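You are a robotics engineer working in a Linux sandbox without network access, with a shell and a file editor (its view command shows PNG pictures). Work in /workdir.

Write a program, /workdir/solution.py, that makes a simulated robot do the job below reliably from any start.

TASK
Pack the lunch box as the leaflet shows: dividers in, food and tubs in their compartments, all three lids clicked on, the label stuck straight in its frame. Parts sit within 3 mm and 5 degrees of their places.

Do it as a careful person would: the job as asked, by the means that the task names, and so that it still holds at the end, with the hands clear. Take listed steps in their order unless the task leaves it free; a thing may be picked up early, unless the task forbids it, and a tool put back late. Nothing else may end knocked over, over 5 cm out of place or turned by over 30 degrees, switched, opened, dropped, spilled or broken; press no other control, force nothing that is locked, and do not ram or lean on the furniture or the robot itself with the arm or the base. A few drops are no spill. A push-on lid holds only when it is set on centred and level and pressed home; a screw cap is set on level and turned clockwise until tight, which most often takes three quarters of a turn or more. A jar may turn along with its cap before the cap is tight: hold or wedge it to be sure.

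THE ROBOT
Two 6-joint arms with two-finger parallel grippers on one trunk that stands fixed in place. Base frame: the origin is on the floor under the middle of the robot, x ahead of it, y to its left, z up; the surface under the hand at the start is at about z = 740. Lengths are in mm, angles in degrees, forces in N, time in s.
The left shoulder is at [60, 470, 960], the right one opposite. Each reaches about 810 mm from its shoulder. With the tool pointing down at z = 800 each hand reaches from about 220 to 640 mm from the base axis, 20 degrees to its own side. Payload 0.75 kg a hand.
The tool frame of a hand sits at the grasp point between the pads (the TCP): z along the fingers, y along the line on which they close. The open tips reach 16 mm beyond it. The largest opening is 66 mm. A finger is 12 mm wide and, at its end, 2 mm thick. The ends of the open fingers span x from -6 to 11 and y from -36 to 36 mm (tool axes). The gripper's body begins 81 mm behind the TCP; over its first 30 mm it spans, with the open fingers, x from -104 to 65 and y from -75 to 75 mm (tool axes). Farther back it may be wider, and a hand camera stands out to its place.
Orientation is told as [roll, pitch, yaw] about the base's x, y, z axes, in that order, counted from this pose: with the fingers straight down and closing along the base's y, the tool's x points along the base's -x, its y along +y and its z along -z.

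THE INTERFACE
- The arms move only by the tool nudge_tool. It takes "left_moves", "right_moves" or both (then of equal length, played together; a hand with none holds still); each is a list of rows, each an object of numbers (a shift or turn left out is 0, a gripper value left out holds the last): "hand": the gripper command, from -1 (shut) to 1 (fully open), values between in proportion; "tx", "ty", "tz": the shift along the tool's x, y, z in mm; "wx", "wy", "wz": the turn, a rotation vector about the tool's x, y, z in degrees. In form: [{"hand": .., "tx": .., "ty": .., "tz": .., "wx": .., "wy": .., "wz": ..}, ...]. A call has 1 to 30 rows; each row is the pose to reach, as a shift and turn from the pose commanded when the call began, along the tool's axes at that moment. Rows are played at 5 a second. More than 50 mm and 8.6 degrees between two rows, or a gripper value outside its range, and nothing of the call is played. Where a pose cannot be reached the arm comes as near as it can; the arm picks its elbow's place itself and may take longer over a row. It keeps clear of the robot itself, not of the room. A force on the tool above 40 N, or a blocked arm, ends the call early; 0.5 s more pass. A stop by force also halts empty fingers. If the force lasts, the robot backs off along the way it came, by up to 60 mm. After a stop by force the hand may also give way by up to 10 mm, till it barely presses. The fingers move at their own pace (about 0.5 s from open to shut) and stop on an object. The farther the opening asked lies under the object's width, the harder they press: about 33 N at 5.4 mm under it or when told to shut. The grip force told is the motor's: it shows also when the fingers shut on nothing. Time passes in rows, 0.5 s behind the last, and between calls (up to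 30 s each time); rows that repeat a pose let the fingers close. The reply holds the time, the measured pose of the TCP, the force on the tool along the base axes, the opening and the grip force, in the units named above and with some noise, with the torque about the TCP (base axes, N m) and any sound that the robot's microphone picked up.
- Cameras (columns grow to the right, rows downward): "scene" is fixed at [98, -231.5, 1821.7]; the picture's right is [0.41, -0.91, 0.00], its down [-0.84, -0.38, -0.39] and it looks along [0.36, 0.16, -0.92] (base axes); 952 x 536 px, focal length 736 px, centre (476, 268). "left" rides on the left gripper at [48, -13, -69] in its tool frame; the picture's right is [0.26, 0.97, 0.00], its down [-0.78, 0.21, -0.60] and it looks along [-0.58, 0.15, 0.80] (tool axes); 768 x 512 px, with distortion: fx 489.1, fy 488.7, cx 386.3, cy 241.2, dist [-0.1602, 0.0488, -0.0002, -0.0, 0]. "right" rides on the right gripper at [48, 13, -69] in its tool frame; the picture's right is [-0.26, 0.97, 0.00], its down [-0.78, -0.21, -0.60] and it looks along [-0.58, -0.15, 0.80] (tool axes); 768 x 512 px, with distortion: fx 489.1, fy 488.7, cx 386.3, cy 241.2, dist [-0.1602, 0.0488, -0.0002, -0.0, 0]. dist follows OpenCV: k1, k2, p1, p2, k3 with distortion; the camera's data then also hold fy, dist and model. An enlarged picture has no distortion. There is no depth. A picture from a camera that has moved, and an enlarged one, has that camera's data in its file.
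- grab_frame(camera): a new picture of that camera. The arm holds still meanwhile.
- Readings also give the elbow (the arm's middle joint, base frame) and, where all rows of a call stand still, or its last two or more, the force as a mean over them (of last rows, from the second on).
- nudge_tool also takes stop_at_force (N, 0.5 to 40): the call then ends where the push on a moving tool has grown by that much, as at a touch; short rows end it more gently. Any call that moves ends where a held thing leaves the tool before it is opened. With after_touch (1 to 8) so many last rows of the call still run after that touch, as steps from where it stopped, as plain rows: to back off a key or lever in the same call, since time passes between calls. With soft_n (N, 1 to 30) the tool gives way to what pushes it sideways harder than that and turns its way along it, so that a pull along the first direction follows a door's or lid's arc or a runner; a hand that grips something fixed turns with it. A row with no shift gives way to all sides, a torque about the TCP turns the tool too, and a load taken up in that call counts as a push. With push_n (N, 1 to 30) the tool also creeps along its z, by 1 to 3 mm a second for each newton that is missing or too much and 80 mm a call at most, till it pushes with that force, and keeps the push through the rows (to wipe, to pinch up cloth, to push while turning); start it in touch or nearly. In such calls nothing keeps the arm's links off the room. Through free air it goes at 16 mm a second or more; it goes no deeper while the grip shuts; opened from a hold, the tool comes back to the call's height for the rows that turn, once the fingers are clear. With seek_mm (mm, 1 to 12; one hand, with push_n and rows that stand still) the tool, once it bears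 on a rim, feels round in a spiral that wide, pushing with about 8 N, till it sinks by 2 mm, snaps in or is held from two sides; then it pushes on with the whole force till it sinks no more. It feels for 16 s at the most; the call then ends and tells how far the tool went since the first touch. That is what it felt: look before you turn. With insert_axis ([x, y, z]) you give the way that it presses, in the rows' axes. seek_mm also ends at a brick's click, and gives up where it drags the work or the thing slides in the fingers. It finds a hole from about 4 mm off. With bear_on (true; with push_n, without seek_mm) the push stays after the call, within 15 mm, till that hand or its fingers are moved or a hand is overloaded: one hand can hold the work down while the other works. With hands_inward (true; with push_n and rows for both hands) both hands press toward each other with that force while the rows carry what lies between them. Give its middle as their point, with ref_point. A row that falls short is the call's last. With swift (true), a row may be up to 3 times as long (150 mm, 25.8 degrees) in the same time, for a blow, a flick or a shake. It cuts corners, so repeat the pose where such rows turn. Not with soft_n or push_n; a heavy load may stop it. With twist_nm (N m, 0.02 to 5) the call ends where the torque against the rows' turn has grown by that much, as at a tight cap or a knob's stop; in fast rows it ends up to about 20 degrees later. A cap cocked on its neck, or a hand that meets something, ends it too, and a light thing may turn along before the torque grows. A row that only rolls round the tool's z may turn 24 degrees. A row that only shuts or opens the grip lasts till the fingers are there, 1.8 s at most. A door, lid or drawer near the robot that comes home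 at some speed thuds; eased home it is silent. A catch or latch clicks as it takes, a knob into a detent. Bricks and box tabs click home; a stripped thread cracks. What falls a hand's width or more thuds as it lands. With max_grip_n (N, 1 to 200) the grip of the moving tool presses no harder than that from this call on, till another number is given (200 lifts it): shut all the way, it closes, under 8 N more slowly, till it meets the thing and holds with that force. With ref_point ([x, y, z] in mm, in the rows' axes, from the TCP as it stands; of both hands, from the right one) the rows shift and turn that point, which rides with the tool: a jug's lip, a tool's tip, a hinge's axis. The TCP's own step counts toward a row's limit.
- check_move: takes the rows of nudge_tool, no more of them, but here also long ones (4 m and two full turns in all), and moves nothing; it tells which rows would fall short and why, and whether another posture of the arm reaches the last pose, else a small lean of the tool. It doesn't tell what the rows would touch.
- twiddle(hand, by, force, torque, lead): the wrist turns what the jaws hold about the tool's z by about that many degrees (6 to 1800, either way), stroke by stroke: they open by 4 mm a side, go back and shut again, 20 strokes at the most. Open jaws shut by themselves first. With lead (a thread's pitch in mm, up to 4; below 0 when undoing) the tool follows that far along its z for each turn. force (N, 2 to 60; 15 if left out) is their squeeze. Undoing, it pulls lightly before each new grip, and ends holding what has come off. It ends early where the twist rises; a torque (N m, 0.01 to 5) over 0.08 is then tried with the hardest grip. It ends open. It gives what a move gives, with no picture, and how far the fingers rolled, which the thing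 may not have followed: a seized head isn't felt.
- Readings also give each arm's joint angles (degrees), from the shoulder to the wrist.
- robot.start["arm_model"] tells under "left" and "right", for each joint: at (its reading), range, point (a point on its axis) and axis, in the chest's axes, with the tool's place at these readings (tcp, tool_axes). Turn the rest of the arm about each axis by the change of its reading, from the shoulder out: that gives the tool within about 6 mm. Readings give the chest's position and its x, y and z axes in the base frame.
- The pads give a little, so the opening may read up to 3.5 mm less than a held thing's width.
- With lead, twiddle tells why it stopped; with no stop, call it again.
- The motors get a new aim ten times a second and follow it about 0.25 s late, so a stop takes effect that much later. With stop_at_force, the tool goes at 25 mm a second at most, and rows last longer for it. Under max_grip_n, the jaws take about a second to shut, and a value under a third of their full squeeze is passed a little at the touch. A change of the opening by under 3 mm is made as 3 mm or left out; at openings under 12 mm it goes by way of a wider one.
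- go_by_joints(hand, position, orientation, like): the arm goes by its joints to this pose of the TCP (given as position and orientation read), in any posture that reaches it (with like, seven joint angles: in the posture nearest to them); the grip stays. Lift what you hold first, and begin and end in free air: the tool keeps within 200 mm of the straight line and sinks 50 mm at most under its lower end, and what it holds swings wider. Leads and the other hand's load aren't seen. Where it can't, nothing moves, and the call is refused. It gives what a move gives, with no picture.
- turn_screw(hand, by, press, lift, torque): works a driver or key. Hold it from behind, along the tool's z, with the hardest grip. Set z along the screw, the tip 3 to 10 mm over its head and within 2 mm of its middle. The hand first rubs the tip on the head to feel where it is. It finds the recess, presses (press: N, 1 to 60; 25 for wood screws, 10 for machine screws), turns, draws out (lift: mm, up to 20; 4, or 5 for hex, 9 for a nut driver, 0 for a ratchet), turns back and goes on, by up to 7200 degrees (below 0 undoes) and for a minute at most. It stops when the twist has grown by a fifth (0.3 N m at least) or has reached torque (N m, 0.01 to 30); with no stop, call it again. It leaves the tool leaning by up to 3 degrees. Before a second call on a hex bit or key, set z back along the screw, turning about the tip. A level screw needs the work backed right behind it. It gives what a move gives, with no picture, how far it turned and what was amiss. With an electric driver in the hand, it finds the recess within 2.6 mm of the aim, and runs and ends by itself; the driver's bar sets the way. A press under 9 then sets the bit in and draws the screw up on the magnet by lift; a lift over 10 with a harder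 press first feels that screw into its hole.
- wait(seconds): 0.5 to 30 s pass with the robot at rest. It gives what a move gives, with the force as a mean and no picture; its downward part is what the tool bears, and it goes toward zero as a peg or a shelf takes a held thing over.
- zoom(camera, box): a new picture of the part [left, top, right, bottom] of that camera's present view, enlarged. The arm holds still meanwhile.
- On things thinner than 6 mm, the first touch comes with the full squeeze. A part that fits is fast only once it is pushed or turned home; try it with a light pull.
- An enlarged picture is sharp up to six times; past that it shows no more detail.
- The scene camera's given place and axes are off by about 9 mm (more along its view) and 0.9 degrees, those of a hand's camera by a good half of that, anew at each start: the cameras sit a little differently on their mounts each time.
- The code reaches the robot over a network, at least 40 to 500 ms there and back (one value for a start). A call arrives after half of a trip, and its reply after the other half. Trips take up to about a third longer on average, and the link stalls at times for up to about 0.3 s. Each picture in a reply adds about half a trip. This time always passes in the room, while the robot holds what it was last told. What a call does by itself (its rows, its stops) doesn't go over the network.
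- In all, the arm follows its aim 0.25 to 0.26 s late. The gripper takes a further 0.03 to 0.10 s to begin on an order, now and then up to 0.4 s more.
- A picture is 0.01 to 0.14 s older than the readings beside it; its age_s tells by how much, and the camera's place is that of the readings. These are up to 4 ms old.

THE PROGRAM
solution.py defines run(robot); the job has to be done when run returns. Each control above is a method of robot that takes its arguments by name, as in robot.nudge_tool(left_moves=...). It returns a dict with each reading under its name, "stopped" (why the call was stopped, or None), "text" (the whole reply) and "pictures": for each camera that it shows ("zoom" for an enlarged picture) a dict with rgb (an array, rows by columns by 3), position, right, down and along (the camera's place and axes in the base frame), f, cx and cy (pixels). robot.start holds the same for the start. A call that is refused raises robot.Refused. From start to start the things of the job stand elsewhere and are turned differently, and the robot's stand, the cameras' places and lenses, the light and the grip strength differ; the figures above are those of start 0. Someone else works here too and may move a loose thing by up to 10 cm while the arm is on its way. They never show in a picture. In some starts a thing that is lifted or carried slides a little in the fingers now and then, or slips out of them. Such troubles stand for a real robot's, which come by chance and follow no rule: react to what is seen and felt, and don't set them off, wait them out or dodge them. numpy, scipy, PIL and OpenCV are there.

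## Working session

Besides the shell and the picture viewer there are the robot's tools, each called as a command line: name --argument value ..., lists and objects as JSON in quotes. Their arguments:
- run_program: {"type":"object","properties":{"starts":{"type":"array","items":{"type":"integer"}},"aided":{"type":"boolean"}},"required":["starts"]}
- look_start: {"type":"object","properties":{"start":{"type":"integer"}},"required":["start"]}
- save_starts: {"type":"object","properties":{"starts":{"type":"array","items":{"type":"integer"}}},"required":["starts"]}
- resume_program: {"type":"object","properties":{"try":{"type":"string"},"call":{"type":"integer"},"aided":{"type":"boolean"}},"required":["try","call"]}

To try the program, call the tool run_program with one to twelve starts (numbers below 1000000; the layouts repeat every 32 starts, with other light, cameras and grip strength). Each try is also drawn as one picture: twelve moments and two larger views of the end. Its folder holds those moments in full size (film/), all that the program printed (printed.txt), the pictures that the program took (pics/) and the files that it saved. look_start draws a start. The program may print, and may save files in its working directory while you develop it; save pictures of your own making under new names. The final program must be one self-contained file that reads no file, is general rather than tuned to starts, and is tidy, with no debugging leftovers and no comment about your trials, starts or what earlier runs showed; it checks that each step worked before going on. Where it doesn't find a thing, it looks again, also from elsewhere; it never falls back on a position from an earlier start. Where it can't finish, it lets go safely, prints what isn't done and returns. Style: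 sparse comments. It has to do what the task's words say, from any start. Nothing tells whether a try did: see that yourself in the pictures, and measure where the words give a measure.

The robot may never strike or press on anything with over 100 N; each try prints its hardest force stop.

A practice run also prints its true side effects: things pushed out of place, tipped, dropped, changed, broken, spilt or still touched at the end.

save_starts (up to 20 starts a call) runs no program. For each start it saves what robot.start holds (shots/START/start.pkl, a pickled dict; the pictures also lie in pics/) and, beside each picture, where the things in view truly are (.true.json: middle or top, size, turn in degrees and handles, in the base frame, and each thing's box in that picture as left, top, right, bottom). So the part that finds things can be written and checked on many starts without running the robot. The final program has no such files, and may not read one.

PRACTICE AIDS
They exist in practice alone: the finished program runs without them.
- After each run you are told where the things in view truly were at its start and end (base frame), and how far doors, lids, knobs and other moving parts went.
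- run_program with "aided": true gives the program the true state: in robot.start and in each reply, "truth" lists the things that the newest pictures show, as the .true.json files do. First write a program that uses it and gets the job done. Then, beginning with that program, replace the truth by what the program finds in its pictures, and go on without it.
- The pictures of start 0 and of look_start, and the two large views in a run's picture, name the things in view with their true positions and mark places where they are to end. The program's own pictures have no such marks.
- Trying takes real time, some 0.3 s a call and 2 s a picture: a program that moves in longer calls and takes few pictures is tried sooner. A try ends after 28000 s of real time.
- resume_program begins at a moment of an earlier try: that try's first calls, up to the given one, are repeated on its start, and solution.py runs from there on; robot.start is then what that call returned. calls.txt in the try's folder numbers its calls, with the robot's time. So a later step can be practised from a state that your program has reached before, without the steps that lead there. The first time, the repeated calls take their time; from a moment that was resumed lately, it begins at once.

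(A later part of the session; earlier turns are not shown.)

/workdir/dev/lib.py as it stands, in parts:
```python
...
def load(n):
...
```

```bash
cd /workdir && cat src/70_job.py
```

```text
# ---------------------------------------------------------------- pick and place

SKIRT = 8.5
SLIDING = np.array([3.0, 0.7, 2.0, 0.5, 3.0, 2.0])


def holds(arm, kind):
    return arm.gap == 0 and arm.width > max(0.5, kind.width - 8)


class Packer(Cell):
    def lookout(self, arm, tool, thing, gap):
        """A pose close above a grasp from which the hand's camera sees the thing."""
        points, solids = hand_points(gap), self.solids()
        lowest, shifts = int(thing.kind.height - thing.kind.hold) + 22, [(14, 0), (0, 0)]
        if thing.kind is BIG_LID:
            lowest, shifts = 80, [(40, 40 * np.sign(tool.inv()(thing.pose.p)[1]))] + shifts
        for height in range(lowest, 130, 6):
            for pose in (tool * Pose([*shift, height / tool.R[2, 2]]) for shift in shifts):
                if clearance([pose], points, solids)[0] > 11 and arm.joints(pose, None, 2, 2) is not None:
                    return pose
        return tool.up(CARRY - TABLE)

    def spot(self, arm, thing):
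        """Corrects a loose thing's pose by the hand's camera; for a thing in the box, the arm's."""
        kind, before = thing.kind, thing.pose
        if thing.box and kind is not BIG_LID:
            self.trimmed_glance(arm)
            return
        view = self.glance(arm)
        if isinstance(kind, Divider):
            pose, fitting, visible = fit_pose(kind, thing.pose, [view], LYING * [0, 1, 1, 1, 1, 0.3] + 0.01, 6.0)
            seen = fitting > 0.6 and visible > 0.06
            thing.put(pose, thing.box)
        elif kind is TUB_LID:
            seen = kind.traced(view, before)
            thing.put(seen or before)
        else:
            seen = self.resight(view, thing, 9, 0)
        if not seen:
            thing.put(before)
            # A thing that the scene camera keeps putting in the same place is there.
            if kind is BIG_LID and thing.tries < 4 or not (thing.last and norm(thing.last.p - before.p) < 3):
                thing.lose()
                raise Mishap("the %s isn't where it was" % kind.name)
        dbg("   spot", before.to(thing.pose)[[0, 1, 5]])

    def hide_others(self, view, thing):
        for solid in walls(self.box.pose, *BOX, 3):
            if (view.pose.p - solid.pose.p) @ unit((solid.pose.p - self.box.pose.p) * [1, 1, 0]) > 0:
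                view.hide(solid.corners(), 2)
        for other in self.things:
            if other.box and other is not thing and other.seat.p[2] + other.kind.height > thing.seat.p[2] + 10:
                view.hide(other.pose(other.kind.hull), 1.2 * view.pixels_per_mm(other.pose.p))

    def take(self, thing, plan):
        """Returns the thing's pose in tool axes."""
        arm, kind = plan.arm, thing.kind
        wide = max(plan.gap, 36 * (kind in (LONG, SHORT)))
        self.travel(arm, self.lookout(arm, thing.pose * plan.taking, thing, wide), gap=wide)
        self.spot(arm, thing)
        if wide > plan.gap:
            arm.set_gap(plan.gap)
        tool = thing.pose * plan.taking
        height = max(kind.height - kind.hold + 12, min(arm.pose.p[2] - tool.p[2], 45))
        above = tool * Pose([0, 0, height / tool.R[2, 2]])
        above = above if arm.joints(above, arm.q, 2, 2) is not None else tool.up(height)
        arm.go(above, speed=70)
        if plan.gap - grip_width(kind) < 12:
            arm.settle(above, 1.0, PAD, 2.5, 1.5)
        lag = 4.5 if kind in SMALL or thing.box else 7.5
        if thing.box and kind is ROLL:
            # In the box the fingers have little play, so they are aimed once more just over the roll.
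            above = tool.shifted((above.p - tool.p) * (kind.height - kind.hold + 9) / height)
            self.lower(arm, above, 14)
            arm.settle(above, 0.6, PAD, 1.5, 1.5, 5)
            dbg("      aimed", above.to(arm.pose), plan.gap)
            lag = lag if thing.falls else 2.8
        self.lower(arm, tool, 14 if thing.box else 45, lag)
        # Rounded food that is gripped too high is squeezed out of the fingers.
        aim, tall = tool.up(-0.8 * (kind.rough > 1.5)), kind.height > 35
        arm.rest(aim, 1.0 if thing.box else 2.2 if tall else 1.5, PAD, 2.5 if tall else 1.5, 1.2, 3)
        width = arm.set_gap(0, kind.squeeze, slack=False)
        dbg("   grip", tool.to(arm.pose), "width %.1f force %.1f" % (width, arm.reply[arm.side + "_finger_force"]))
        if abs(width - kind.width) > 4.5 or width < 0.8 or arm.pose(PAD)[2] - aim(PAD)[2] > 4.5:
            arm.set_gap(plan.gap)
            raise Mishap("the fingers missed the %s" % kind.name)
        held, ideal = arm.pose.inv() * thing.pose, plan.hanging.inv()
        ideal.p[[0, 2]] += (held(plan.taking(PAD)) - ideal(plan.taking(PAD)))[[0, 2]]
        roll = np.degrees(np.arcsin(plan.taking.R[1, 2]))
        if kind in (LONG, SHORT) and abs(roll) > 12:
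            # Leaning fingers swing a divider's foot out and the rack with it, so that is drawn back.
            arm.go(arm.pose.shifted(thing.pose.R[:, 1] * (np.sign(roll) * 9 - roll)), speed=30, free=False)
        return ideal

    def lower(self, arm, goal, step, lag=4.5, speed=45):
        """Goes down in steps, so that whatever is in the way is only touched lightly."""
        way = arm.pose.p - goal.p
        way = way if norm(way[:2]) > 3.5 else UP * way[2]
        count = max(1, int(np.ceil((way[2] - 2) / step)))
        for left in range(count - 1, -1, -1):
            stage = goal.shifted(way * left / count)
            done = arm.go(stage, speed=speed)
            dbg("      lower", stage.to(arm.pose), arm.force)
            if not done or arm.pose.p[2] - stage.p[2] > lag:
                # This lag says nothing about where the command lies.
                arm.command = arm.sent if done else arm.command
                raise Mishap("the %s hand met something on its way down" % arm.side)

    def withdraw(self, arm):
        """Draws the open fingers back along their own length."""
        back = arm.pose * Pose([0, 0, -26])
        if arm.pose.p[2] < CARRY + 10 and arm.pose.R[2, 2] > -0.995 and arm.joints(back, arm.q, 2, 2) is not None:
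            arm.go(back, speed=50)

    def in_hand(self, arm, thing, held, views):
        if thing.kind in (LONG, SHORT):
            held = self.pivoted(arm, thing.kind, thing.grip, views[1]) or held
            shift, fitting, gain = thing.kind.slid(views[0], arm.pose * held, 16)
            dbg("   slid %.1f fit %.2f gain %.2f" % (shift.p[0], fitting, gain))
            return held * shift if fitting > 0.9 and gain > 0.035 and norm(shift.p) > 3 else held
        sigma = SLIDING / thing.kind.rough ** np.array([0, 1, 0.5, 1, 1, 2])
        pose, fitting, visible = fit_pose(thing.kind.boxed, arm.pose * held, views, sigma, 7.0, arm.pose * Pose(PAD))
        dbg("   in hand", held.to(arm.pose.inv() * pose), "fit %.2f vis %.2f" % (fitting, visible), pose.p, "%.1f %.1f" % (pose.yaw, pose.tilt), truth_of("", pose.p))
        return arm.pose.inv() * pose if fitting > 0.35 and visible > 0.15 else held

    def pivoted(self, arm, kind, held, view):
        """Seen nearly edge-on, a divider shows no more than how far it has turned and sunk between the pads."""
        def slipped(angle, drop):
            return Pose(PAD, ry(angle)) * Pose(-PAD) * held * Pose(-drop * UP)

        def slip(pose):
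            seen = arm.pose.inv() * pose
            return np.array([held.to(seen)[4], seen.inv()(PAD)[2] - held.inv()(PAD)[2]])

        sigma = [1.5, 0.2, 8, 0.15, 8, 0.15]
        fits = [fit_pose(kind.gripped, arm.pose * slipped(angle, drop), [view], sigma, 3.0, arm.pose * Pose(PAD))
                for drop in (0, 9) for angle in sorted(range(-28, 29, 7), key=abs)]
        pose, fitting, visible = max(fits, key=lambda fit: fit[1] * fit[2] - 0.0003 * np.abs(slip(fit[0])).sum())
        angle, drop = slip(pose)
        dbg("   pivoted %.1f drop %.1f fit %.2f vis %.2f" % (angle, drop, fitting, visible), truth_of("", pose.p))
        return slipped(angle * (abs(angle) > 2.5), drop * (drop > 4.5)) if fitting > 0.25 and visible > 0.04 else None

    def tool_for(self, kind, goal, held, plan):
        """The tool's pose that brings the held thing to its goal; round and soft things aren't set level anew."""
        tool = goal * held.inv()
        if kind.round or kind.rough > 1:
            R = (goal * plan.hanging).R
            R = R if kind.round else rz(goal.yaw - Pose(R=R @ held.R).yaw) @ R
            middle = UP * kind.height / 2
            # Let go from leaning fingers, a thing slides a little down the lower one.
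            tool = Pose(goal(middle) - R @ held(middle) - 2.4 * R[2, 1] * R[:, 1] * [1, 1, 0], R)
        return tool

    def carry(self, thing, plan, held, seat):
        """Brings a gripped thing above its seat in the box, or else its spot on the table. Returns goal and held."""
        arm, kind = plan.arm, thing.kind
        goal = self.box.pose * seat if seat else plan.end
        tool = self.tool_for(kind, goal, held, plan)
        change = arm.pose.to(tool)
        if seat and norm(change[:3]) < 15 and norm(change[3:]) < 14 and kind not in (LONG, SHORT, TUB_LID, BIG_LID):
            arm.go(arm.pose.up(3), tool.up(3), speed=20)
            return goal, held
        # Long things hang far down once they turn in the fingers.
        level, look = (CARRY + 30, CARRY + 22) if kind in (LONG, SHORT, BIG_LID) else (CARRY + 10, CARRY)
        while look > CARRY and arm.joints(tool.up(look - goal.p[2]), None, 6, 2) is None:
            look -= 2
        above = tool.up(look - goal.p[2] if seat else 25)
        self.travel(arm, above, thing, held, level=level)
        if not holds(arm, kind):
            raise Mishap("the %s slipped out" % kind.name)
        if not seat:
            return goal, held
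        views = [self.box_view()]
        # Under the big lid the rim shows too poorly for more than a check.
        if not self.resight_box(views[0], 12, 4, 0.55 if kind is BIG_LID else 0.78):
            self.track_box()
        if norm((self.box.pose * seat).p - goal.p) > 12:
            raise Mishap("the box has moved")
        if norm(arm.pose.p - above.p) > 40:
            self.travel(arm, above, thing, held, level=level)
            views = [self.box_view()]
        if kind is BIG_LID:
            views.append(self.glance(arm))
        elif kind in (LONG, SHORT):
            views.append(self.trimmed_glance(arm, (arm.pose * held)(kind.hull)))
        else:
            views = [self.trimmed_glance(arm, (arm.pose * held)(kind.hull))]
            for other in self.things:
                if other.box and kind.marks is None:
                    views[0].hide(other.pose(other.kind.hull))
        return self.box.pose * seat, self.in_hand(arm, thing, held, views)

    def set_down(self, thing, plan, goal, held, boxed):
        arm, kind = plan.arm, thing.kind
        tool = self.tool_for(kind, goal, held, plan)
        middle = held(UP * kind.height / 2)
        if kind is BIG_LID and boxed:
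            self.hook_on(arm, goal, held)
            arm.set_gap(24)
            return thing.put(goal, self.box)
        if kind in (LONG, SHORT):
            seat = self.box.pose.inv() * goal
            self.slot_in(arm, thing, seat, held)
            goal = self.box.pose * seat
            arm.relax()
        elif boxed and kind is TUB_LID:
            arm.go(tool.up(9), speed=50)
            arm.settle(tool.up(9), 0.5, middle, 1.2, 1.0)
        elif boxed and arm.pose.p[2] > tool.p[2] + 15:
            entry = tool.up(TABLE + BOX[2] + 3 - goal.p[2])
            arm.go(entry, speed=50)
            arm.settle(entry, 1.2, middle, 2.0, 1.2)
        if kind not in (LONG, SHORT):
            try:
                self.lower(arm, tool.up(1.5), 16 if boxed else 30)
            except Mishap:
                # What lands a little early on a free spot has only sunk in the fingers.
                if boxed or not 0 < arm.pose.p[2] - tool.p[2] < 13:
                    raise
                tool = arm.pose.up(-1)
            arm.rest(tool.up(1.5), 0.7 if boxed else 2.5, middle, 1.2, 1.2, 6)
        dbg("   release", tool.to(arm.pose), arm.force)
        if not holds(arm, kind):
            raise Mishap("the %s slipped out" % kind.name)
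        gap = self.room_to_open(arm, thing, goal.p[2] if kind is not TUB_LID else TABLE)
        if arm.set_gap(gap, slack=False) < gap - 1.5:
            # Fingers that are wedged between the walls would drag the box along.
            arm.set_gap(arm.width)
        self.withdraw(arm)
        thing.put(goal, self.box if boxed else None)

    def slot_in(self, arm, thing, seat, held):
        """Dips one end of a divider between its guides, sets it against that wall, and then lets the other end in."""
        half, home = thing.kind.half[0], FLOOR - BOX[2]

        def tool(end, shift, first, second):
            slope = np.degrees(np.arcsin((second - first) / (2 * half)))
            dipped = Pose([end * shift, 0, (first + second) / 2 - home], ry(end * slope))
            return self.box.pose * seat * dipped * held.inv()

        def spare(end):
            q = arm.joints(tool(end, 5, -10, 9), arm.q, 0.5, 0.0)
            return -np.inf if q is None else min(np.abs(q - arm.limits.T).min(), abs(q[4]))

        def centre(which, first, second):
            arm.settle(tool(end, 0.3, first, second), 1.4, held([which * half, 0, 0]), 2.5, 0.7, 1)
            dbg("      centre", end, tool(end, 0.3, first, second).to(arm.pose), arm.force)

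        def push(shift, first, second):
            """Returns whether the box gave way. It turns as it does, so the aim follows it."""
            nonlocal held
            tip, before = np.array([end * half, 0, 8]), self.box.pose * seat
            arm.go(tool(end, shift, first, second), speed=20, free=False)
            dbg("      slot", end, tool(end, shift, first, second).to(arm.pose), arm.force)
            seen = self.resight_box(self.box_view(), 12, 4)
            held = held * Pose([tip[0] - ((self.box.pose * seat).inv() * arm.pose * held)(tip)[0], 0, 0])
            dbg("      drag", seen, (before.inv() * self.box.pose * seat)(tip) - tip, "%.2f" % (before.inv() * self.box.pose * seat).yaw)
            return not seen or end * ((before.inv() * self.box.pose * seat)(tip) - tip)[0] > 0.9

        # Each try drags the box a little, so the ends take turns where the arm allows.
        end = max((1, -1), key=spare)
        end, thing.dips = -end if thing.dips % 2 and spare(-end) > 8 else end, thing.dips + 1
        arm.go(tool(end, -5, 7, 26), speed=50)
        arm.settle(tool(end, -5, 7, 26), 1.2, held([end * half, 0, 0]), 2.0, 0.5, 6)
        arm.go(tool(end, -5, -3, 16), speed=20, free=False)
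        if not any(push(shift, -8, 10) for shift in (3.5, 3, 3, 3, 3)):
            raise Mishap("the %s doesn't meet the wall" % thing.kind.name)
        centre(end, -8, 10)
        push(2, -12, -3.5)
        arm.go(tool(end, 0.8, -12, -3.5), tool(end, 0.5, -12, -8.5), speed=15, free=False)
        centre(-end, -12, -8.5)
        seated = tool(end, 0, home, home)
        try:
            self.lower(arm, tool(end, 0.3, -16, -16), 15, 5.5, 20)
            self.lower(arm, seated, 8, 6)
        except Mishap:
            held = self.pivoted(arm, thing.kind, held, self.glance(arm)) or held
            # Stopped level and nearly down, it is home and only hangs lower in the fingers than it seems to.
            stopped = (self.box.pose * seat).inv() * arm.pose * held
            dbg("      stopped", stopped.p, stopped.tilt)
            if stopped.p[2] > 11 or stopped.tilt > 4.5:
                # Caught at one end, it turns and wedges, and would lift the box unless it is set level first.
                arm.go(tool(end, 0, -6, -6), speed=15, free=False)
                raise
        arm.go(seated.up(max(-5, arm.pose.p[2] - seated.p[2] - 6)), speed=20, free=False)

    def hook_on(self, arm, goal, held):
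        """Hangs one corner of the big lid over the box, draws it against the walls and then lets the rest down."""
        far = -np.sign(held.inv().p[0])
        side = -np.sign(goal.inv()(arm.shoulder)[1])
        outward = np.array([far, side, 0.0])
        corner = outward * BOX + UP * SKIRT

        def tool(shift, height, lean):
            lid = goal * Pose(corner + shift * outward + height * UP, rot(lean * np.array([-5 * side, 3.5 * far, 0])))
            return lid * Pose(-corner) * held.inv()

        arm.go(tool(3, SKIRT + 5, 1), speed=40)
        arm.settle(tool(3, SKIRT + 5, 1), 1.2, held(corner), 1.5, 0.6)
        for stage in (tool(3, 1.5, 1), tool(-2.5, 1.5, 1), tool(-2.5, 0.5, 0.4), tool(-2, -1.5, 0)):
            arm.go(stage, speed=14, free=False)
            dbg("      hook", stage.to(arm.pose), arm.force, truth_of("cream"))

    def room_to_open(self, arm, thing, floor):
        """The opening that leaves the fingers about as far from other things as from the one they let go."""
        solids = self.solids(thing) + [Solid(standing(0, 0, 0), 2000, 2000, floor - 1)]
        for play in (9, 7, 5.5, 4.5, 3.5):
            gap = min(OPENING, arm.width + 2 * play)
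            if clearance([arm.pose], hand_points(round(gap)), solids)[0] > play / 2 - 1:
                break
        return gap

    def free_room(self):
        """Points of the table and the tray, and how far each is from anything that isn't a known loose thing."""
        centre, half = (440, 50), (250, 370)
        view = self.scene(centre, half)
        top, seen, grid = view.flat(view.rgb, centre, half, TABLE, 2.0)
        level = top.mean(2) + 1
        plain = seen & (np.ptp(top, axis=2) < 0.14 * level) & (np.abs(np.log(level / cv2.medianBlur(level, 5))) < 0.05)
        plain &= np.abs(np.log(level / view.brightness)) < 0.35
        for thing in self.things:
            if thing.pose and thing.kind in SMALL:
                plain |= solid_of(thing.kind, thing.pose).distance(grid + 15 * UP) < 22
        plain[:3] = plain[-3:] = plain[:, :3] = plain[:, -3:] = False
        room = 2.0 * cv2.distanceTransform(cv2.medianBlur(plain.view(np.uint8), 3), cv2.DIST_L2, 5)
        return grid, np.minimum(room, solid_of(LUNCH_BOX, self.box.pose).distance(grid + 15 * UP))

    def relay(self, thing, goal, solids, ground, aside):
        """The cost of going by way of a free spot, and the plan to that spot."""
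        kind, (grid, room), best = thing.kind, ground, (np.inf, None)
        for solid in solids:
            room = np.minimum(room, solid.distance(grid + 8 * UP))
        reach = np.array([np.linalg.norm((grid - arm.shoulder)[..., :2], axis=-1) for arm in self.arms])
        distances = [norm((thing.pose.p - arm.shoulder)[:2]) for arm in self.arms]
        # The best spots are in easy reach of both hands; a far thing may first have to be drawn nearer to one.
        wishes = [(np.abs(reach.max(0) - 560), False)] * 6
        if min(distances) > 640 or aside:
            wishes += [(np.abs(reach[np.argmin(distances)] - 580), True)] * 4
        barred = (room < kind.half[1] + 7) | (np.linalg.norm(grid - thing.pose.p, axis=-1) < 100 * aside)
        cramped = 3 * np.maximum(kind.half[0] + 30 - room, 0) + 1e4 * barred
        for unease, roundabout in wishes:
            index = np.unravel_index((unease + cramped).argmin(), room.shape)
            if cramped[index] >= 1e4 or best[0] < 8:
                break
            for yaw in (0,) if kind.round else range(0, 180, 30):
                spot = standing(*grid[index][:2], self.floor_at(grid[index]), yaw)
                if Solid(spot, *kind.half, 10, kind.corner).distance(grid[room < 1] + 5 * UP).min(initial=9) < 6:
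                    continue
                second = best_plan(self.arms, kind, spot, goal, solids, self.leaflet, dislike=thing.dislike)
                rest = second.cost if second else 14 if roundabout and (aside or unease[index] < 40) else np.inf
                first = rest < best[0] and best_plan(self.arms, kind, thing.pose, spot, solids, self.leaflet)
                if first and first.cost + rest < best[0]:
                    best = (first.cost + rest, first)
            cramped[np.linalg.norm(grid - grid[index], axis=-1) < 30] = 2e4
        return best

    def choose(self, thing, aside, ground, without=None):
        """The plan for a thing's next move, what it costs with what must follow, and whether it ends in the box."""
        kind, goal, solids = thing.kind, self.box.pose * thing.place, self.solids(thing, without)
        frame = self.box.pose.up(55)(BIG_LID.marks[0, ::12])
        margins = (4, 2.5, 1) if thing.box and kind is not BIG_LID else (7, 4.5)
        dislike = (lambda arm, q: 10 * self.covering(arm, q, frame)) if kind is BIG_LID else thing.dislike
        plan = not aside and best_plan(self.arms, kind, thing.pose, goal, solids, self.leaflet, margins, dislike)
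        cost = plan.cost if plan else np.inf
        if kind in SMALL and (not plan or cost > 12 and not thing.box):
            detour, first = self.relay(thing, goal, solids, ground(), aside)
            if detour + 6 < cost:
                return first, detour, False
        return plan, cost, True

    def in_the_way(self, thing, ground, most):
        """A neighbour, or something between the hands, without which a thing could be moved for less than most."""
        def distance(other):
            return min(norm(other.pose.p - thing.pose.p),
                       50 + norm(other.pose.p[:2] - [440, 0]) + 100 * bool(other.box))

        others = [other for other in self.things if other is not thing and other.pose and other.kind in SMALL]
        options = [(self.choose(thing, False, ground, other)[1], k, other)
                   for k, other in enumerate(sorted(others, key=distance)[:4])]
        return next((other for cost, _, other in sorted(options)
                     if cost < most and self.choose(other, True, ground)[0]), None)

    def loosen(self, thing):
        """Takes a thing to lie a little off the walls that it leans on; the fingers push it there as they go down."""
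        poses = [thing.pose.shifted(2.5 * heading(angle)) for angle in range(0, 360, 30)]
        solids = self.solids(*self.of_kind(*SMALL))
        thing.put(poses[elbow_room(thing.kind, poses, solids).argmax()], self.box)

    def move(self, thing, aside=False):
        """One pick and place toward the thing's place, or to a spot aside. Returns whether it went to its place."""
        kind, ground = thing.kind, functools.lru_cache(self.free_room)
        if self.tumbled(thing):
            solids = self.solids(thing)
            plan = not thing.box and rolling_plan(self.arms, kind, thing.pose, thing.foot, solids, self.leaflet)
            dbg("ROLL", plan and (plan.cost, plan.arm.side, 180 - plan.taking.tilt, 180 - plan.hanging.tilt))
            if plan:
                return self.follow(thing, plan, False)
            aside = True
        plan, cost, boxed = self.choose(thing, aside, ground)
        for _ in range(2):
            if thing.box and kind in FOOD and (cost > 20 if thing.falls else cost > 30 and kind is not ROLL):
                self.loosen(thing)
                plan, cost, boxed = self.choose(thing, aside, ground)
        hindered = cost > 30 and not aside or not plan and thing.foot is not None
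        neighbour = hindered and self.in_the_way(thing, ground, cost - 14)
        if neighbour:
            self.fetch(neighbour, aside=True)
            return False
        if not plan:
            raise Stuck("the %s can't be brought to its place" % kind.name)
        dbg(thing.kind.name, plan.arm.side, "boxed" if boxed else "relay", "cost %.1f lean %.0f" % (plan.cost, 180 - plan.taking.tilt), plan.end.p, plan.arm.joints(thing.pose * plan.taking), plan.arm.joints(plan.end * plan.hanging))
        return self.follow(thing, plan, boxed)

    def follow(self, thing, plan, boxed):
        boxed = self.deliver(thing, plan, self.take(thing, plan), boxed)
        self.park(plan.arm)
        return boxed

    def tumbled(self, thing):
        """Whether a bite that has fallen lies the wrong way up."""
        if thing.falls and thing.kind is BITE:
            view = self.scene(thing.pose.p, 30)
            self.hide_others(view, thing)
            thing.foot = BITE.foot(view, thing.pose)
            dbg("LOOK", thing.pose.p, truth_of("bite", thing.pose.p), thing.foot)
        return thing.foot is not None

    def deliver(self, thing, plan, held, boxed):
        """Carries a gripped thing to the end of its plan; if it won't go there, back to where it came from."""
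        arm, kind, seat = plan.arm, thing.kind, self.box.pose.inv() * plan.end if boxed else None
        origin, back, thing.grip = (thing.pose, thing.box and thing.seat), False, held
        thing.lose()
        for attempt in range(8):
            try:
                goal, held = self.carry(thing, plan, held, seat)
                self.set_down(thing, plan, goal, held, bool(seat))
                return boxed and not back
            except Mishap as mishap:
                if not holds(arm, kind):
                    thing.falls += 1
                    thing.lose((arm.pose * held).p)
                    if seat and norm((self.box.pose * seat).p - thing.last.p) < 25 and kind not in (LONG, SHORT):
                        thing.put(self.box.pose * seat, self.box)
                    raise Mishap("the %s slipped out" % kind.name) from mishap
                mishap.report()
                if (attempt > 2 or isinstance(mishap, OutOfReach)) and kind not in (LONG, SHORT):
                    thing.balks += [(arm, arm.q)] * (boxed and not back)
                    (plan.end, seat), back = origin, True
        raise Failed("the %s doesn't go into its place" % kind.name)

    def fetch(self, thing, aside=False):
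        """Goes on until a thing has been set down at its place, or aside."""
        spotted = False
        while True:
            checkpoint(self)
            thing.tries += 1
            if thing.tries > 22:
                raise Failed("the %s isn't in its place" % thing.kind.name)
            try:
                if not thing.pose:
                    self.update(thing)
                if not thing.box and not spotted:
                    self.update(thing)
                spotted = False
                if self.move(thing, aside) or aside and not thing.box:
                    return
            except Mishap as mishap:
                mishap.report()
                spotted = isinstance(mishap, OutOfReach)
                self.regroup(thing)
                if not aside and thing.miss()[0] < 2.3 and thing.miss()[1] < 4:
                    return

    def regroup(self, thing):
        """Takes the hands away after a mishap with a thing and looks at how all stands."""
        for arm in self.arms:
            if arm.gap:
                self.withdraw(arm)
            self.park(arm)
        perched = thing.box and thing.kind in FOOD and thing.seat.p[2] > FLOOR + 1
        if perched or thing.pose and not thing.box and thing.tries % 3 == 0:
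            thing.lose()
        if not thing.pose and thing.falls:
            self.track_box()
            self.update(thing)
        self.inspect()

    def inspect(self):
        """Measures where the things in the box lie."""
        view = self.inside_view()
        blocked = view.hidden.copy()
        for thing in self.things:
            view.hidden = blocked.copy()
            if thing.slotted:
                self.resight_divider(view, thing)
            elif thing.box:
                self.hide_others(view, thing)
                seen = self.resight(view, thing, 8, 2 if thing.kind.half[0] > 50 else 12)
                dbg("   lies", thing.kind.name, seen, thing.place.to(thing.seat)[[0, 1]], "%.1f" % wrap(thing.seat.yaw - thing.place.yaw, 180), true_seat(thing))
                if not seen and thing.shown(view) > 0.4:
                    thing.lose()
                else:
                    self.tumbled(thing)

    def resight_divider(self, view, thing):
        """The one that went in last may stand with an end beside its guides."""
        newest = thing is [other for other in self.things if other.box][-1]
        for first, second in itertools.product((0, 7.5, -7.5) if newest else (0,), repeat=2):
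            guess = standing(0, (first + second) / 2, 0, np.degrees((second - first) / (2 * thing.kind.half[0])))
            pose, fitting, _ = fit_pose(thing.kind, self.box.pose * thing.place * guess, [view],
                                        [0.01, 0.6, 0.02, 0.02, 0.02, 0.3 if first or second else 0.09], 1.5)
            dbg("   lies", thing.kind.name, "%.2f" % fitting, first, second, (self.box.pose * thing.place).to(pose)[[0, 1]], true_seat(thing))
            if fitting > 0.7:
                return thing.put(pose, self.box)

    def pack(self, things):
        """Moves the things in their order until all lie in their places."""
        while True:
            amiss = [thing for thing in things if max(thing.miss()[0], 0.62 * thing.miss()[1]) > thing.limit]
            for thing in things:
                thing.limit = thing.limit if thing in amiss else max(thing.limit, 2.3)
            if not amiss:
                return
            thing, middle_bite = amiss[0], self.of_kind(BITE)[-1]
            thing.placings += bool(thing.box)
            thing.limit = max(1.7 + 0.25 * thing.placings, 2.1 * (thing.kind is ROLL))
            try:
                if thing.kind is BITE and thing is not middle_bite and middle_bite.box:
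                    self.fetch(middle_bite, aside=True)
                self.fetch(thing)
            except Stuck:
                if thing.miss()[0] > 10 or thing.miss()[1] > 16:
                    raise
                thing.limit = 10
            self.inspect()
```

```bash
cd /workdir && cat dev/raw.py; ls runs/109_start467/pics | tail -24; ls runs/109_start460/pics | grep png | tail -60 | tr '\n' ' '; sed -n 870,925p runs/109_start460/calls.txt | tr '\n' ';'
```

```text
import sys,glob,cv2,numpy as np,json
# raw.py run width cols first last
run,w,cols,a,b=sys.argv[1],*map(int,sys.argv[2:6]); T=[]
for f in sorted(glob.glob('/workdir/runs/%s/pics/*.png'%run)):
    n=int(f.split('/')[-1].split('_')[0])
    if a<=n<=b and (len(sys.argv)<7 or str(n) in sys.argv[6:]):
        im=cv2.imread(f); h=w*2//3; s=min(w/im.shape[1],h/im.shape[0]); im=cv2.resize(im,None,fx=s,fy=s,interpolation=cv2.INTER_AREA)
        t=np.zeros((h,w,3),np.uint8); t[:min(h,im.shape[0]),:min(w,im.shape[1])]=im[:h,:w]
        cv2.putText(t,f.split('/')[-1][:-4],(2,14),0,0.5,(0,255,0),1); T.append(t)
while len(T)%cols: T.append(T[0]*0)
cv2.imwrite('/workdir/v/a.png',np.vstack([np.hstack(T[k:k+cols]) for k in range(0,len(T),cols)]))
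765_zoom.json
765_zoom.png
780_zoom.json
780_zoom.png
781_zoom.json
781_zoom.png
786_right.json
786_right.png
798_right.json
798_right.png
803_right.json
803_right.png
807_right.json
807_right.png
809_right.json
809_right.png
814_right.json
814_right.png
844_zoom.json
844_zoom.png
845_zoom.json
845_zoom.png
846_zoom.json
846_zoom.png
573_right.png 580_zoom.png 581_right.png 590_zoom.png 594_right.png 600_left.png 606_right.png 614_zoom.png 615_right.png 625_zoom.png 630_right.png 636_right.png 642_right.png 652_zoom.png 653_right.png 671_zoom.png 675_right.png 681_right.png 685_zoom.png 690_right.png 708_left.png 713_right.png 720_zoom.png 721_right.png 740_zoom.png 745_right.png 750_left.png 753_zoom.png 756_left.png 770_left.png 776_right.png 787_zoom.png 788_right.png 799_zoom.png 803_right.png 817_zoom.png 821_right.png 827_left.png 830_zoom.png 833_left.png 849_left.png 855_right.png 865_zoom.png 866_right.png 876_zoom.png 880_right.png 896_zoom.png 900_right.png 905_right.png 909_right.png 918_zoom.png 919_right.png 937_zoom.png 967_right.png 969_zoom.png 973_right.png 980_right.png 986_right.png 991_right.png 997_right.png 870 2101.2 s nudge_tool;871 2102.2 s nudge_tool;872 2109.0 s nudge_tool;873 2114.2 s nudge_tool;874 2114.5 s zoom;875 2119.4 s nudge_tool;876 2121.7 s nudge_tool;877 2124.1 s nudge_tool;878 2125.6 s nudge_tool;879 2126.5 s nudge_tool;880 2127.3 s nudge_tool;881 2128.2 s nudge_tool;882 2129.1 s nudge_tool;883 2130.0 s nudge_tool;884 2130.9 s nudge_tool;885 2131.7 s nudge_tool;886 2132.6 s nudge_tool;887 2133.9 s nudge_tool;888 2135.1 s nudge_tool;889 2136.4 s nudge_tool;890 2137.7 s nudge_tool;891 2139.4 s nudge_tool;892 2140.7 s nudge_tool;893 2142.0 s nudge_tool;894 2143.2 s nudge_tool;895 2144.5 s nudge_tool;896 2145.7 s nudge_tool;897 2147.0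 s nudge_tool;898 2148.3 s nudge_tool;899 2149.5 s nudge_tool;900 2155.4 s nudge_tool;901 2160.2 s nudge_tool;902 2162.5 s nudge_tool;903 2164.8 s nudge_tool;904 2164.9 s grab_frame;905 2171.3 s nudge_tool;906 2171.5 s zoom;907 2178.7 s nudge_tool;908 2180.3 s nudge_tool;909 2183.0 s nudge_tool;910 2183.2 s grab_frame;911 2190.0 s nudge_tool;912 2193.7 s nudge_tool;913 2200.7 s nudge_tool;914 2202.4 s nudge_tool;915 2205.9 s nudge_tool;916 2206.0 s grab_frame;917 2212.9 s nudge_tool;918 2216.9 s nudge_tool;919 2223.5 s nudge_tool;920 2225.8 s nudge_tool;921 2227.5 s nudge_tool;922 2227.6 s grab_frame;923 2234.5 s nudge_tool;924 2241.8 s nudge_tool;925 2243.5 s nudge_tool;
```

```bash
cd /workdir && cat src/20_arm.py
```

```text
# ---------------------------------------------------------------- arms

JOINTS = [0, 1, 3, 4, 5, 6]
# Half the play that friction leaves between a joint and its command, in degrees.
PLAY = np.array([0.27, 0.7, 0.48, 0.08, 0.18, 0.38])
# The share of it that a joint has to be led by while the others move too.
LEAD = np.array([0.9, 1.0, 0.72, 1.0, 1.0, 1.0])
# The joints' stiffness in N m a degree.
STIFFNESS = np.array([0.75, 4.6, 4.0, 0.4, 0.65, 0.3])
# Where an arm may wait, swung outward: drawn in, or with the elbow out too.
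RESTS = np.array([[swing, -25.0, 113, 0, 92, 0] for swing in range(-15, -116, -10)]
                 + [[swing, 15.0, 85, 0, 80, 0] for swing in range(-55, -116, -10)])
OPENING = 66.0


class Arm:
    """One arm. Poses are true ones unless called told; joint angles are as read."""

    def __init__(self, robot, side):
        self.robot, self.side = robot, side
        model = robot.start["arm_model"][side]
        points = np.array(model["point"], float)
        self.sense = 1 if model["axis"][0][2] > 0 else -1
        self.shoulder = points[1] + np.round(robot.start["chest position"])
        self.upper, self.fore = norm(points[3] - points[1]), norm(points[5] - points[3])
        self.hand = norm(model["tcp"] - points[5])
        elbow = points[3] - points[1]
        self.crook = np.degrees(np.arctan2(elbow @ heading(self.sense * model["at"][0]), elbow[2])) - model["at"][1]
        self.limits = np.array(model["range"], float)[JOINTS]
        self.offset = self.calibrated = np.zeros(6)
        self.base = Pose()
        self.snaps = 0
        self.read(robot.start)
        self.command = self.sent = self.q.copy()
        self.told_mount = self.told(self.q).inv() * told_pose(robot.start["pictures"][side])
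        self.mount = self.told_mount
        self.play = PLAY.copy()
        self.white = np.ones(3)
        self.gap = OPENING

    def told(self, q):
        swing = rz(self.sense * q[0])
        fore = swing @ ry(q[1] + q[2])
        R = fore @ rz(self.sense * q[3]) @ ry(q[4]) @ rz(self.sense * q[5])
        upper = swing @ ry(q[1] + self.crook)
        return Pose(self.shoulder + self.upper * upper[:, 2] + self.fore * fore[:, 2] + self.hand * R[:, 2], R)

    def told_joints(self, pose, near):
        """The joint angles nearest to near, and by how far the wrist stays inside the arm's reach."""
        wrist = pose.p - self.hand * pose.R[:, 2] - self.shoulder
        span = norm(wrist)
        spare = self.upper + self.fore - span
        span = np.clip(span, 50, self.upper + self.fore - 0.01)
        lift = np.degrees(np.arccos((self.upper ** 2 + span ** 2 - self.fore ** 2) / (2 * self.upper * span)))
        bend = np.degrees(np.arccos((span ** 2 - self.upper ** 2 - self.fore ** 2) / (2 * self.upper * self.fore)))
        swing = bearing(wrist)
        shoulder = np.degrees(np.arctan2(norm(wrist[:2]), wrist[2])) - lift - self.crook
        elbow = bend + self.crook
        M = (rz(swing) @ ry(shoulder + elbow)).T @ pose.R
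        options = []
        for s in (1, -1):
            roll = bearing(s * M[:2, 2])
            pitch = s * np.degrees(np.arccos(np.clip(M[2, 2], -1, 1)))
            spin = bearing(((rz(roll) @ ry(pitch)).T @ M)[:, 0])
            options.append(np.array([self.sense * swing, shoulder, elbow, self.sense * roll, pitch, self.sense * spin]))
        return min(options, key=lambda q: abs(wrap(q[3] - near[3]))), spare

    def forward(self, q):
        return self.base * self.told(q + self.offset)

    def apart(self, first, second):
        return norm(self.forward(first).p - self.forward(second).p)

    def joints(self, pose, near=None, spare=8.0, margin=4.0):
        """Joint angles for a pose, or None where it is out of reach."""
        q, left = self.told_joints(self.base.inv() * pose, np.zeros(6) if near is None else near)
        q = q - self.offset
        inside = (q > self.limits[:, 0] + margin) & (q < self.limits[:, 1] - margin)
        return q if left >= spare and inside.all() else None

    def read(self, reply):
        roll, pitch, yaw = reply[self.side + "_orientation"]
        pose = Pose(reply[self.side + "_position"], rz(yaw) @ ry(pitch) @ rx(roll) @ DOWNWARD)
        angles = np.array(reply[self.side + "_joint angles"], float)[JOINTS]
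        self.q = self.told_joints(pose, angles)[0] if abs(angles[4]) > 8 else angles
        self.width = reply[self.side + "_width"]
        self.snaps += "snap" in str(reply.get("heard"))
        self.reply = reply

    @property
    def pose(self):
        return self.forward(self.q)

    def play_at(self, q):
        """The shoulder's friction grows with its load."""
        wrist = self.upper * np.sin(np.radians(q[1] + self.crook)) + self.fore * np.sin(np.radians(q[1] + q[2]))
        return self.play * [1, 0.2 + 0.8 * abs(wrist) / 450, 1, 1, 1, 1]

    def send(self, commands, gap=None, **options):
        """Plays joint commands as rows. Returns whether all were played."""
        if gap is not None:
            self.gap = gap
        steps, last = [], self.command
        for command in commands:
            change = self.told(last).to(self.told(command))
            n = int(max(norm(change[:3]) / 45, norm(change[3:]) / 8)) + 1
            steps += [last + (command - last) * k / n for k in range(1, n + 1)]
            last = command
        over = next((k for k, q in enumerate(steps) if q[4] * self.command[4] < 0), None)
        if over is None:
            return self.play_rows(steps, gap, options)
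        bent = [k for k, q in enumerate(steps) if abs(q[4]) > 8]
        before = max([k for k in bent if k < over], default=-1)
        after = min([k for k in bent if k >= over], default=len(steps) - 1)
        return (self.play_rows(steps[:before + 1], gap, options) and self.flip_wrist(steps[before + 1:after + 1])
                and self.send(steps[after + 1:], gap, **options))

    def flip_wrist(self, steps):
        """Passes the stretched wrist, where rows don't say which way it shall bend."""
        q, pose = steps[-1], self.told(steps[-1])
        M = pose.R @ DOWNWARD
        angles = np.degrees([np.arctan2(M[2, 1], M[2, 2]), -np.arcsin(M[2, 0]), np.arctan2(M[1, 0], M[0, 0])])
        try:
            self.read(self.robot.go_by_joints(hand=self.side, position=pose.p.tolist(), orientation=angles.tolist(),
                                              like=np.insert(q, 2, 0.0).tolist()))
        except self.robot.Refused:
            self.play_rows(steps, None, {})
        done = not self.reply["stopped"] and np.abs(self.q - q).max() < 20
        self.command = q.copy() if done else self.q.copy()
        return done

    def play_rows(self, steps, gap, options):
        for first in range(0, len(steps), 30):
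            base, rows = self.told(self.command).inv(), []
            for command in steps[first:first + 30]:
                step = base * self.told(command)
                row = dict(zip(("tx", "ty", "tz", "wx", "wy", "wz"), map(float, np.r_[step.p, rotvec(step.R)])))
                rows.append(row if gap is None else dict(row, hand=float(np.clip(2 * gap / OPENING - 1, -1, 1))))
            reply = self.robot.nudge_tool(**{self.side + "_moves": rows}, **options)
            self.read(reply)
            if reply["stopped"] or "out of reach" in reply["text"]:
                self.command = self.q.copy()
                return False
            self.command = self.sent = steps[first:first + 30][-1].copy()
        return True

    def track(self, path, gap=None, free=True, **options):
        """Follows joint angles, leading each joint by its play. In free air the readings correct that lead."""
        lead, last, commands = self.command - self.q, self.q, []
        lead = np.clip(lead, -self.play_at(last), self.play_at(last))
        for q in path:
            lead = lead + (np.sign(q - last) * LEAD * self.play_at(q) - lead) * np.minimum(1, np.abs(q - last) / 0.06)
            commands.append(q + lead)
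            last = q
        start = self.q
        done = self.send(commands, gap, **options)
        if done and free:
            play, lag = self.play_at(self.q), self.command - self.q
            sliding = (np.abs(self.q - start) > 0.1) & (np.abs(lead) > 0.9 * LEAD * play)
            self.command = self.q + np.where(sliding, (lag + lead) / 2, np.clip(lag, -1.2 * play, 1.2 * play))
        return done

    def line(self, goal, speed=120.0, near=None):
        """Joint angles along a straight line, from here or from the posture near, easing in and out."""
        path, near = [], self.q if near is None else near
        start = self.forward(near)
        change = start.to(goal)
        for part in eased(max(norm(change[:3]) / speed, norm(change[3:]) / (speed / 4))):
            near = self.joints(start.nudged(change * part), near, 0.5 if part > 0.999 else -3.0, 0.0)
            if near is None:
                raise OutOfReach(self)
            path.append(near)
        return path

    def go(self, *goals, speed=120.0, gap=None, **options):
        path = []
        for goal in goals:
            path += self.line(goal, speed, path[-1] if path else None)
        return self.track(path, gap, **options)

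    def arc(self, start, end, tuck, lift):
        """Joint angles along a way by the joints. Midway the arm is drawn in by a share and lifted by some degrees."""
        def postures(parts):
            q, bow = start + np.outer(parts, end - start), np.sin(np.pi * parts).clip(0)[:, None]
            change = tuck * bow * (RESTS[0] - q)[:, 1:3] - bow ** 0.6 * [lift, 0]
            return np.clip(q + change @ [[0, 1, 0, 0, -1, 0], [0, 0, 1, 0, -1, 0]], *self.limits.T)

        parts = (1 - np.cos(np.linspace(0, np.pi, 21))) / 2
        marks = postures(parts)
        shifts = np.linalg.norm(np.diff([self.forward(q).p for q in marks], axis=0), axis=1)
        times = np.cumsum([0, *np.maximum(shifts / 220, np.abs(np.diff(marks, axis=0)).max(1) / 38)])
        return list(postures(np.interp(eased(max(times[-1], lift / 8)) * times[-1], times, parts)))

    def settle(self, goal, within=0.8, point=(0, 0, 0), height=1.2, turn=0.8, patience=10):
        """Corrects in free air until a point of the tool is where the goal has it; the demands ease with each try.

        Joints that have arrived are left in the middle of their play, where they keep still.
        """
        target = self.joints(goal, self.q, 0.5, 0.0)
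        if target is None:
            raise OutOfReach(self)
        stuck = np.zeros(6)
        for k in range(patience + 9):
            start, play, at = self.q, self.play_at(self.q), self.pose(point)
            error, slack = goal(point) - at, 1 + 0.07 * k + 0.2 * max(0, k - patience)
            if max(norm(error[:2]) / within, abs(error[2]) / height, norm(self.pose.to(goal)[3:]) / turn) <= slack:
                return
            J = np.column_stack([(self.forward(start + step)(point) - at) / 0.01 for step in 0.01 * np.eye(6)])
            miss = target - start
            miss[3:] *= np.abs(miss[3:]) > 0.6 * turn
            rest = error - J @ miss
            miss[:3] += np.linalg.solve(J[:, :3].T @ J[:, :3] + 2 * np.eye(3), J[:, :3].T @ rest)
            effect = np.linalg.norm(J * np.array([1 / within, 1 / within, 1 / height])[:, None], axis=0)
            sense = np.sign(miss) * (np.abs(miss) * np.maximum(effect, 1 / turn) > 0.4)
            lead = np.maximum(sense * (self.command - start) + 0.25 * play * (stuck == sense), 0.6 * play)
            if not self.send([start + 0.8 * miss * np.abs(sense) + sense * np.minimum(lead, 2.2 * play)]):
                raise Mishap("the %s hand was stopped" % self.side)
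            stuck = sense * (sense * (self.q - start) < 0.3 * np.abs(miss))

    def rest(self, goal, within, point, height, turn, patience):
        """Settles and lets the joints go slack, unless that keeps moving the tool off again."""
        for attempt in range(4):
            self.settle(goal, within, point, height, turn, patience)
            before = self.pose(point)
            if attempt < 3:
                self.relax()
            error = goal(point) - self.pose(point)
            if norm(self.pose(point) - before) < 1 or max(norm(error[:2]) / within, abs(error[2]) / height) < 1.5:
                return

    def pressing(self, q, point, force):
        """The command under which a point of the tool, held up in the posture q, pushes down with this force."""
        lever = np.array([self.forward(q)(point)[2] - self.forward(q + step)(point)[2] for step in 0.01 * np.eye(6)])
        lever = np.degrees(lever / 0.01) / 1000
        return q + force * lever / STIFFNESS + self.play_at(q) * np.clip(lever / 0.03, -1, 1)

    def feel_play(self):
        """Measures the joints' play by moving them to and fro."""
        home, lags = self.command.copy(), []
        for sense in (1, -1, 1):
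            goal = home + sense * 2.0 * np.array([1, -1, 1, 1, -1, 1])
            self.send([self.command + (goal - self.command) * part for part in np.linspace(0.1, 1, 10)])
            lags.append(self.command - self.q)
        first = (lags[0] + lags[2]) / 2
        felt = np.abs(first - lags[1]) / 2 / (self.play_at(self.q) / self.play)
        self.play = np.clip((felt + PLAY) / 2, 0.6 * PLAY, 1.3 * PLAY)
        self.command = self.command - (first + lags[1]) / 2

    def set_gap(self, gap, force=200.0, slack=True):
        """Opens or shuts the fingers. Unless its joints go slack first, the arm creeps on toward its command."""
        if slack:
            self.relax()
        self.send([self.command], gap, max_grip_n=force)
        return self.width

    def relax(self):
        self.send([self.q.copy()])

    def picture(self):
        picture = self.robot.grab_frame(camera=self.side)["pictures"][self.side]
        if abs(self.q[4]) > 8:
            self.q = self.told_joints(told_pose(picture) * self.told_mount.inv(), self.q)[0]
        return picture


def eased(seconds):
    """Parts of a way, one a row, for a move that would take this long at its top speed."""
    if seconds <= 0.2:
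        return np.array([1.0]) if seconds < 0.05 else np.array([0.7, 1.0])
    ramp = [0.3, 0.65] if seconds > 0.6 else [0.5]
    tail = [0.7, 0.42, 0.2, 0.07] if seconds > 0.6 else [0.5, 0.15]
    steps = np.array(ramp + [1.0] * max(0, int(np.ceil(5 * seconds - sum(ramp) - sum(tail)))) + tail)
    return np.cumsum(steps) / steps.sum()
```

```bash
cd /workdir && python3 dev/raw.py 109_start467 420 3 798 846 && cp v/a.png v/b.png; ls runs/109_start460/pics | grep png | sort -n | tail -40 | tr '\n' ' '; for n in 798 803 807 809 814; do python3 -c "
import json;d=json.load(open('runs/109_start467/pics/${n}_right.json'));print($n,{k:d[k] for k in ('position','along')})"; done
```

```text
827_left.png 830_zoom.png 833_left.png 849_left.png 855_right.png 865_zoom.png 866_right.png 876_zoom.png 880_right.png 896_zoom.png 900_right.png 905_right.png 909_right.png 918_zoom.png 919_right.png 937_zoom.png 967_right.png 969_zoom.png 973_right.png 980_right.png 986_right.png 991_right.png 997_right.png 1003_right.png 1009_right.png 1014_left.png 1018_left.png 1022_left.png 1026_left.png 1030_left.png 1032_zoom.png 1034_zoom.png 1036_zoom.png 1038_zoom.png 1040_zoom.png 1041_zoom.png 1043_zoom.png 1045_zoom.png 1046_zoom.png 1047_zoom.png 798 {'position': [292.4, -55.8, 913.7], 'along': [0.5294, 0.5487, -0.6471]}
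803 {'position': [275.1, -52.2, 897.6], 'along': [0.5373, 0.5644, -0.6268]}
807 {'position': [273.6, -56.0, 894.7], 'along': [0.5447, 0.5567, -0.6273]}
809 {'position': [269.6, -56.1, 876.9], 'along': [0.5441, 0.5591, -0.6256]}
814 {'position': [255.1, -56.3, 907.6], 'along': [0.5448, 0.5549, -0.6288]}
```

View /workdir/v/b.png

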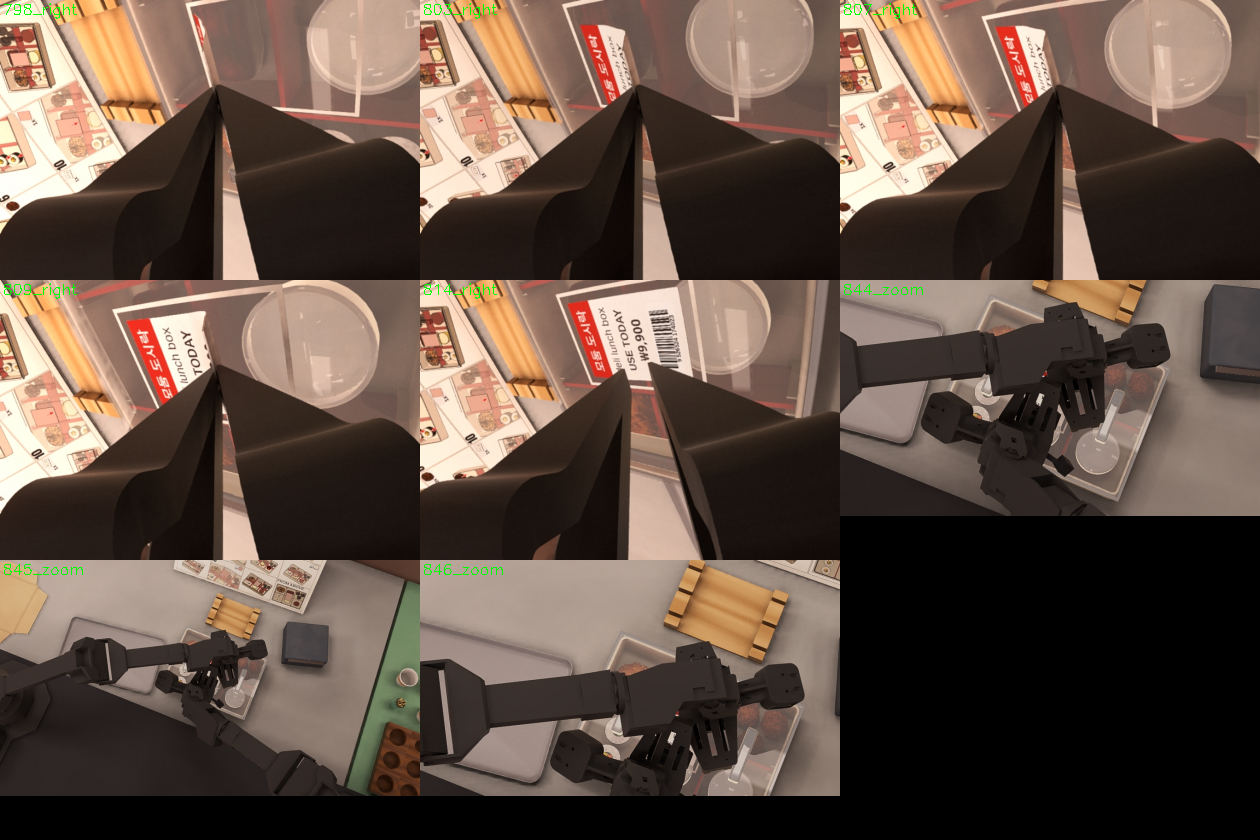

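```bash
cd /workdir && python3 dev/raw.py 109_start460 420 3 880 973 && cp v/a.png v/b.png; sed -n 835,872p runs/109_start460/calls.txt | tr '\n' ';'
```

```text
835 2031.0 s nudge_tool;836 2032.7 s nudge_tool;837 2035.4 s nudge_tool;838 2035.6 s grab_frame;839 2042.4 s nudge_tool;840 2045.7 s nudge_tool;841 2048.8 s nudge_tool;842 2050.9 s nudge_tool;843 2051.1 s grab_frame;844 2054.5 s nudge_tool;845 2058.9 s nudge_tool;846 2061.2 s nudge_tool;847 2061.4 s grab_frame;848 2064.0 s nudge_tool;849 2066.5 s nudge_tool;850 2067.4 s nudge_tool;851 2068.4 s nudge_tool;852 2075.3 s nudge_tool;853 2078.2 s nudge_tool;854 2080.7 s nudge_tool;855 2080.9 s zoom;856 2081.5 s grab_frame;857 2083.9 s nudge_tool;858 2084.8 s nudge_tool;859 2085.7 s nudge_tool;860 2086.5 s nudge_tool;861 2087.4 s nudge_tool;862 2088.2 s nudge_tool;863 2089.1 s nudge_tool;864 2090.0 s nudge_tool;865 2090.8 s nudge_tool;866 2093.1 s nudge_tool;867 2095.3 s nudge_tool;868 2098.0 s nudge_tool;869 2100.3 s nudge_tool;870 2101.2 s nudge_tool;871 2102.2 s nudge_tool;872 2109.0 s nudge_tool;
```

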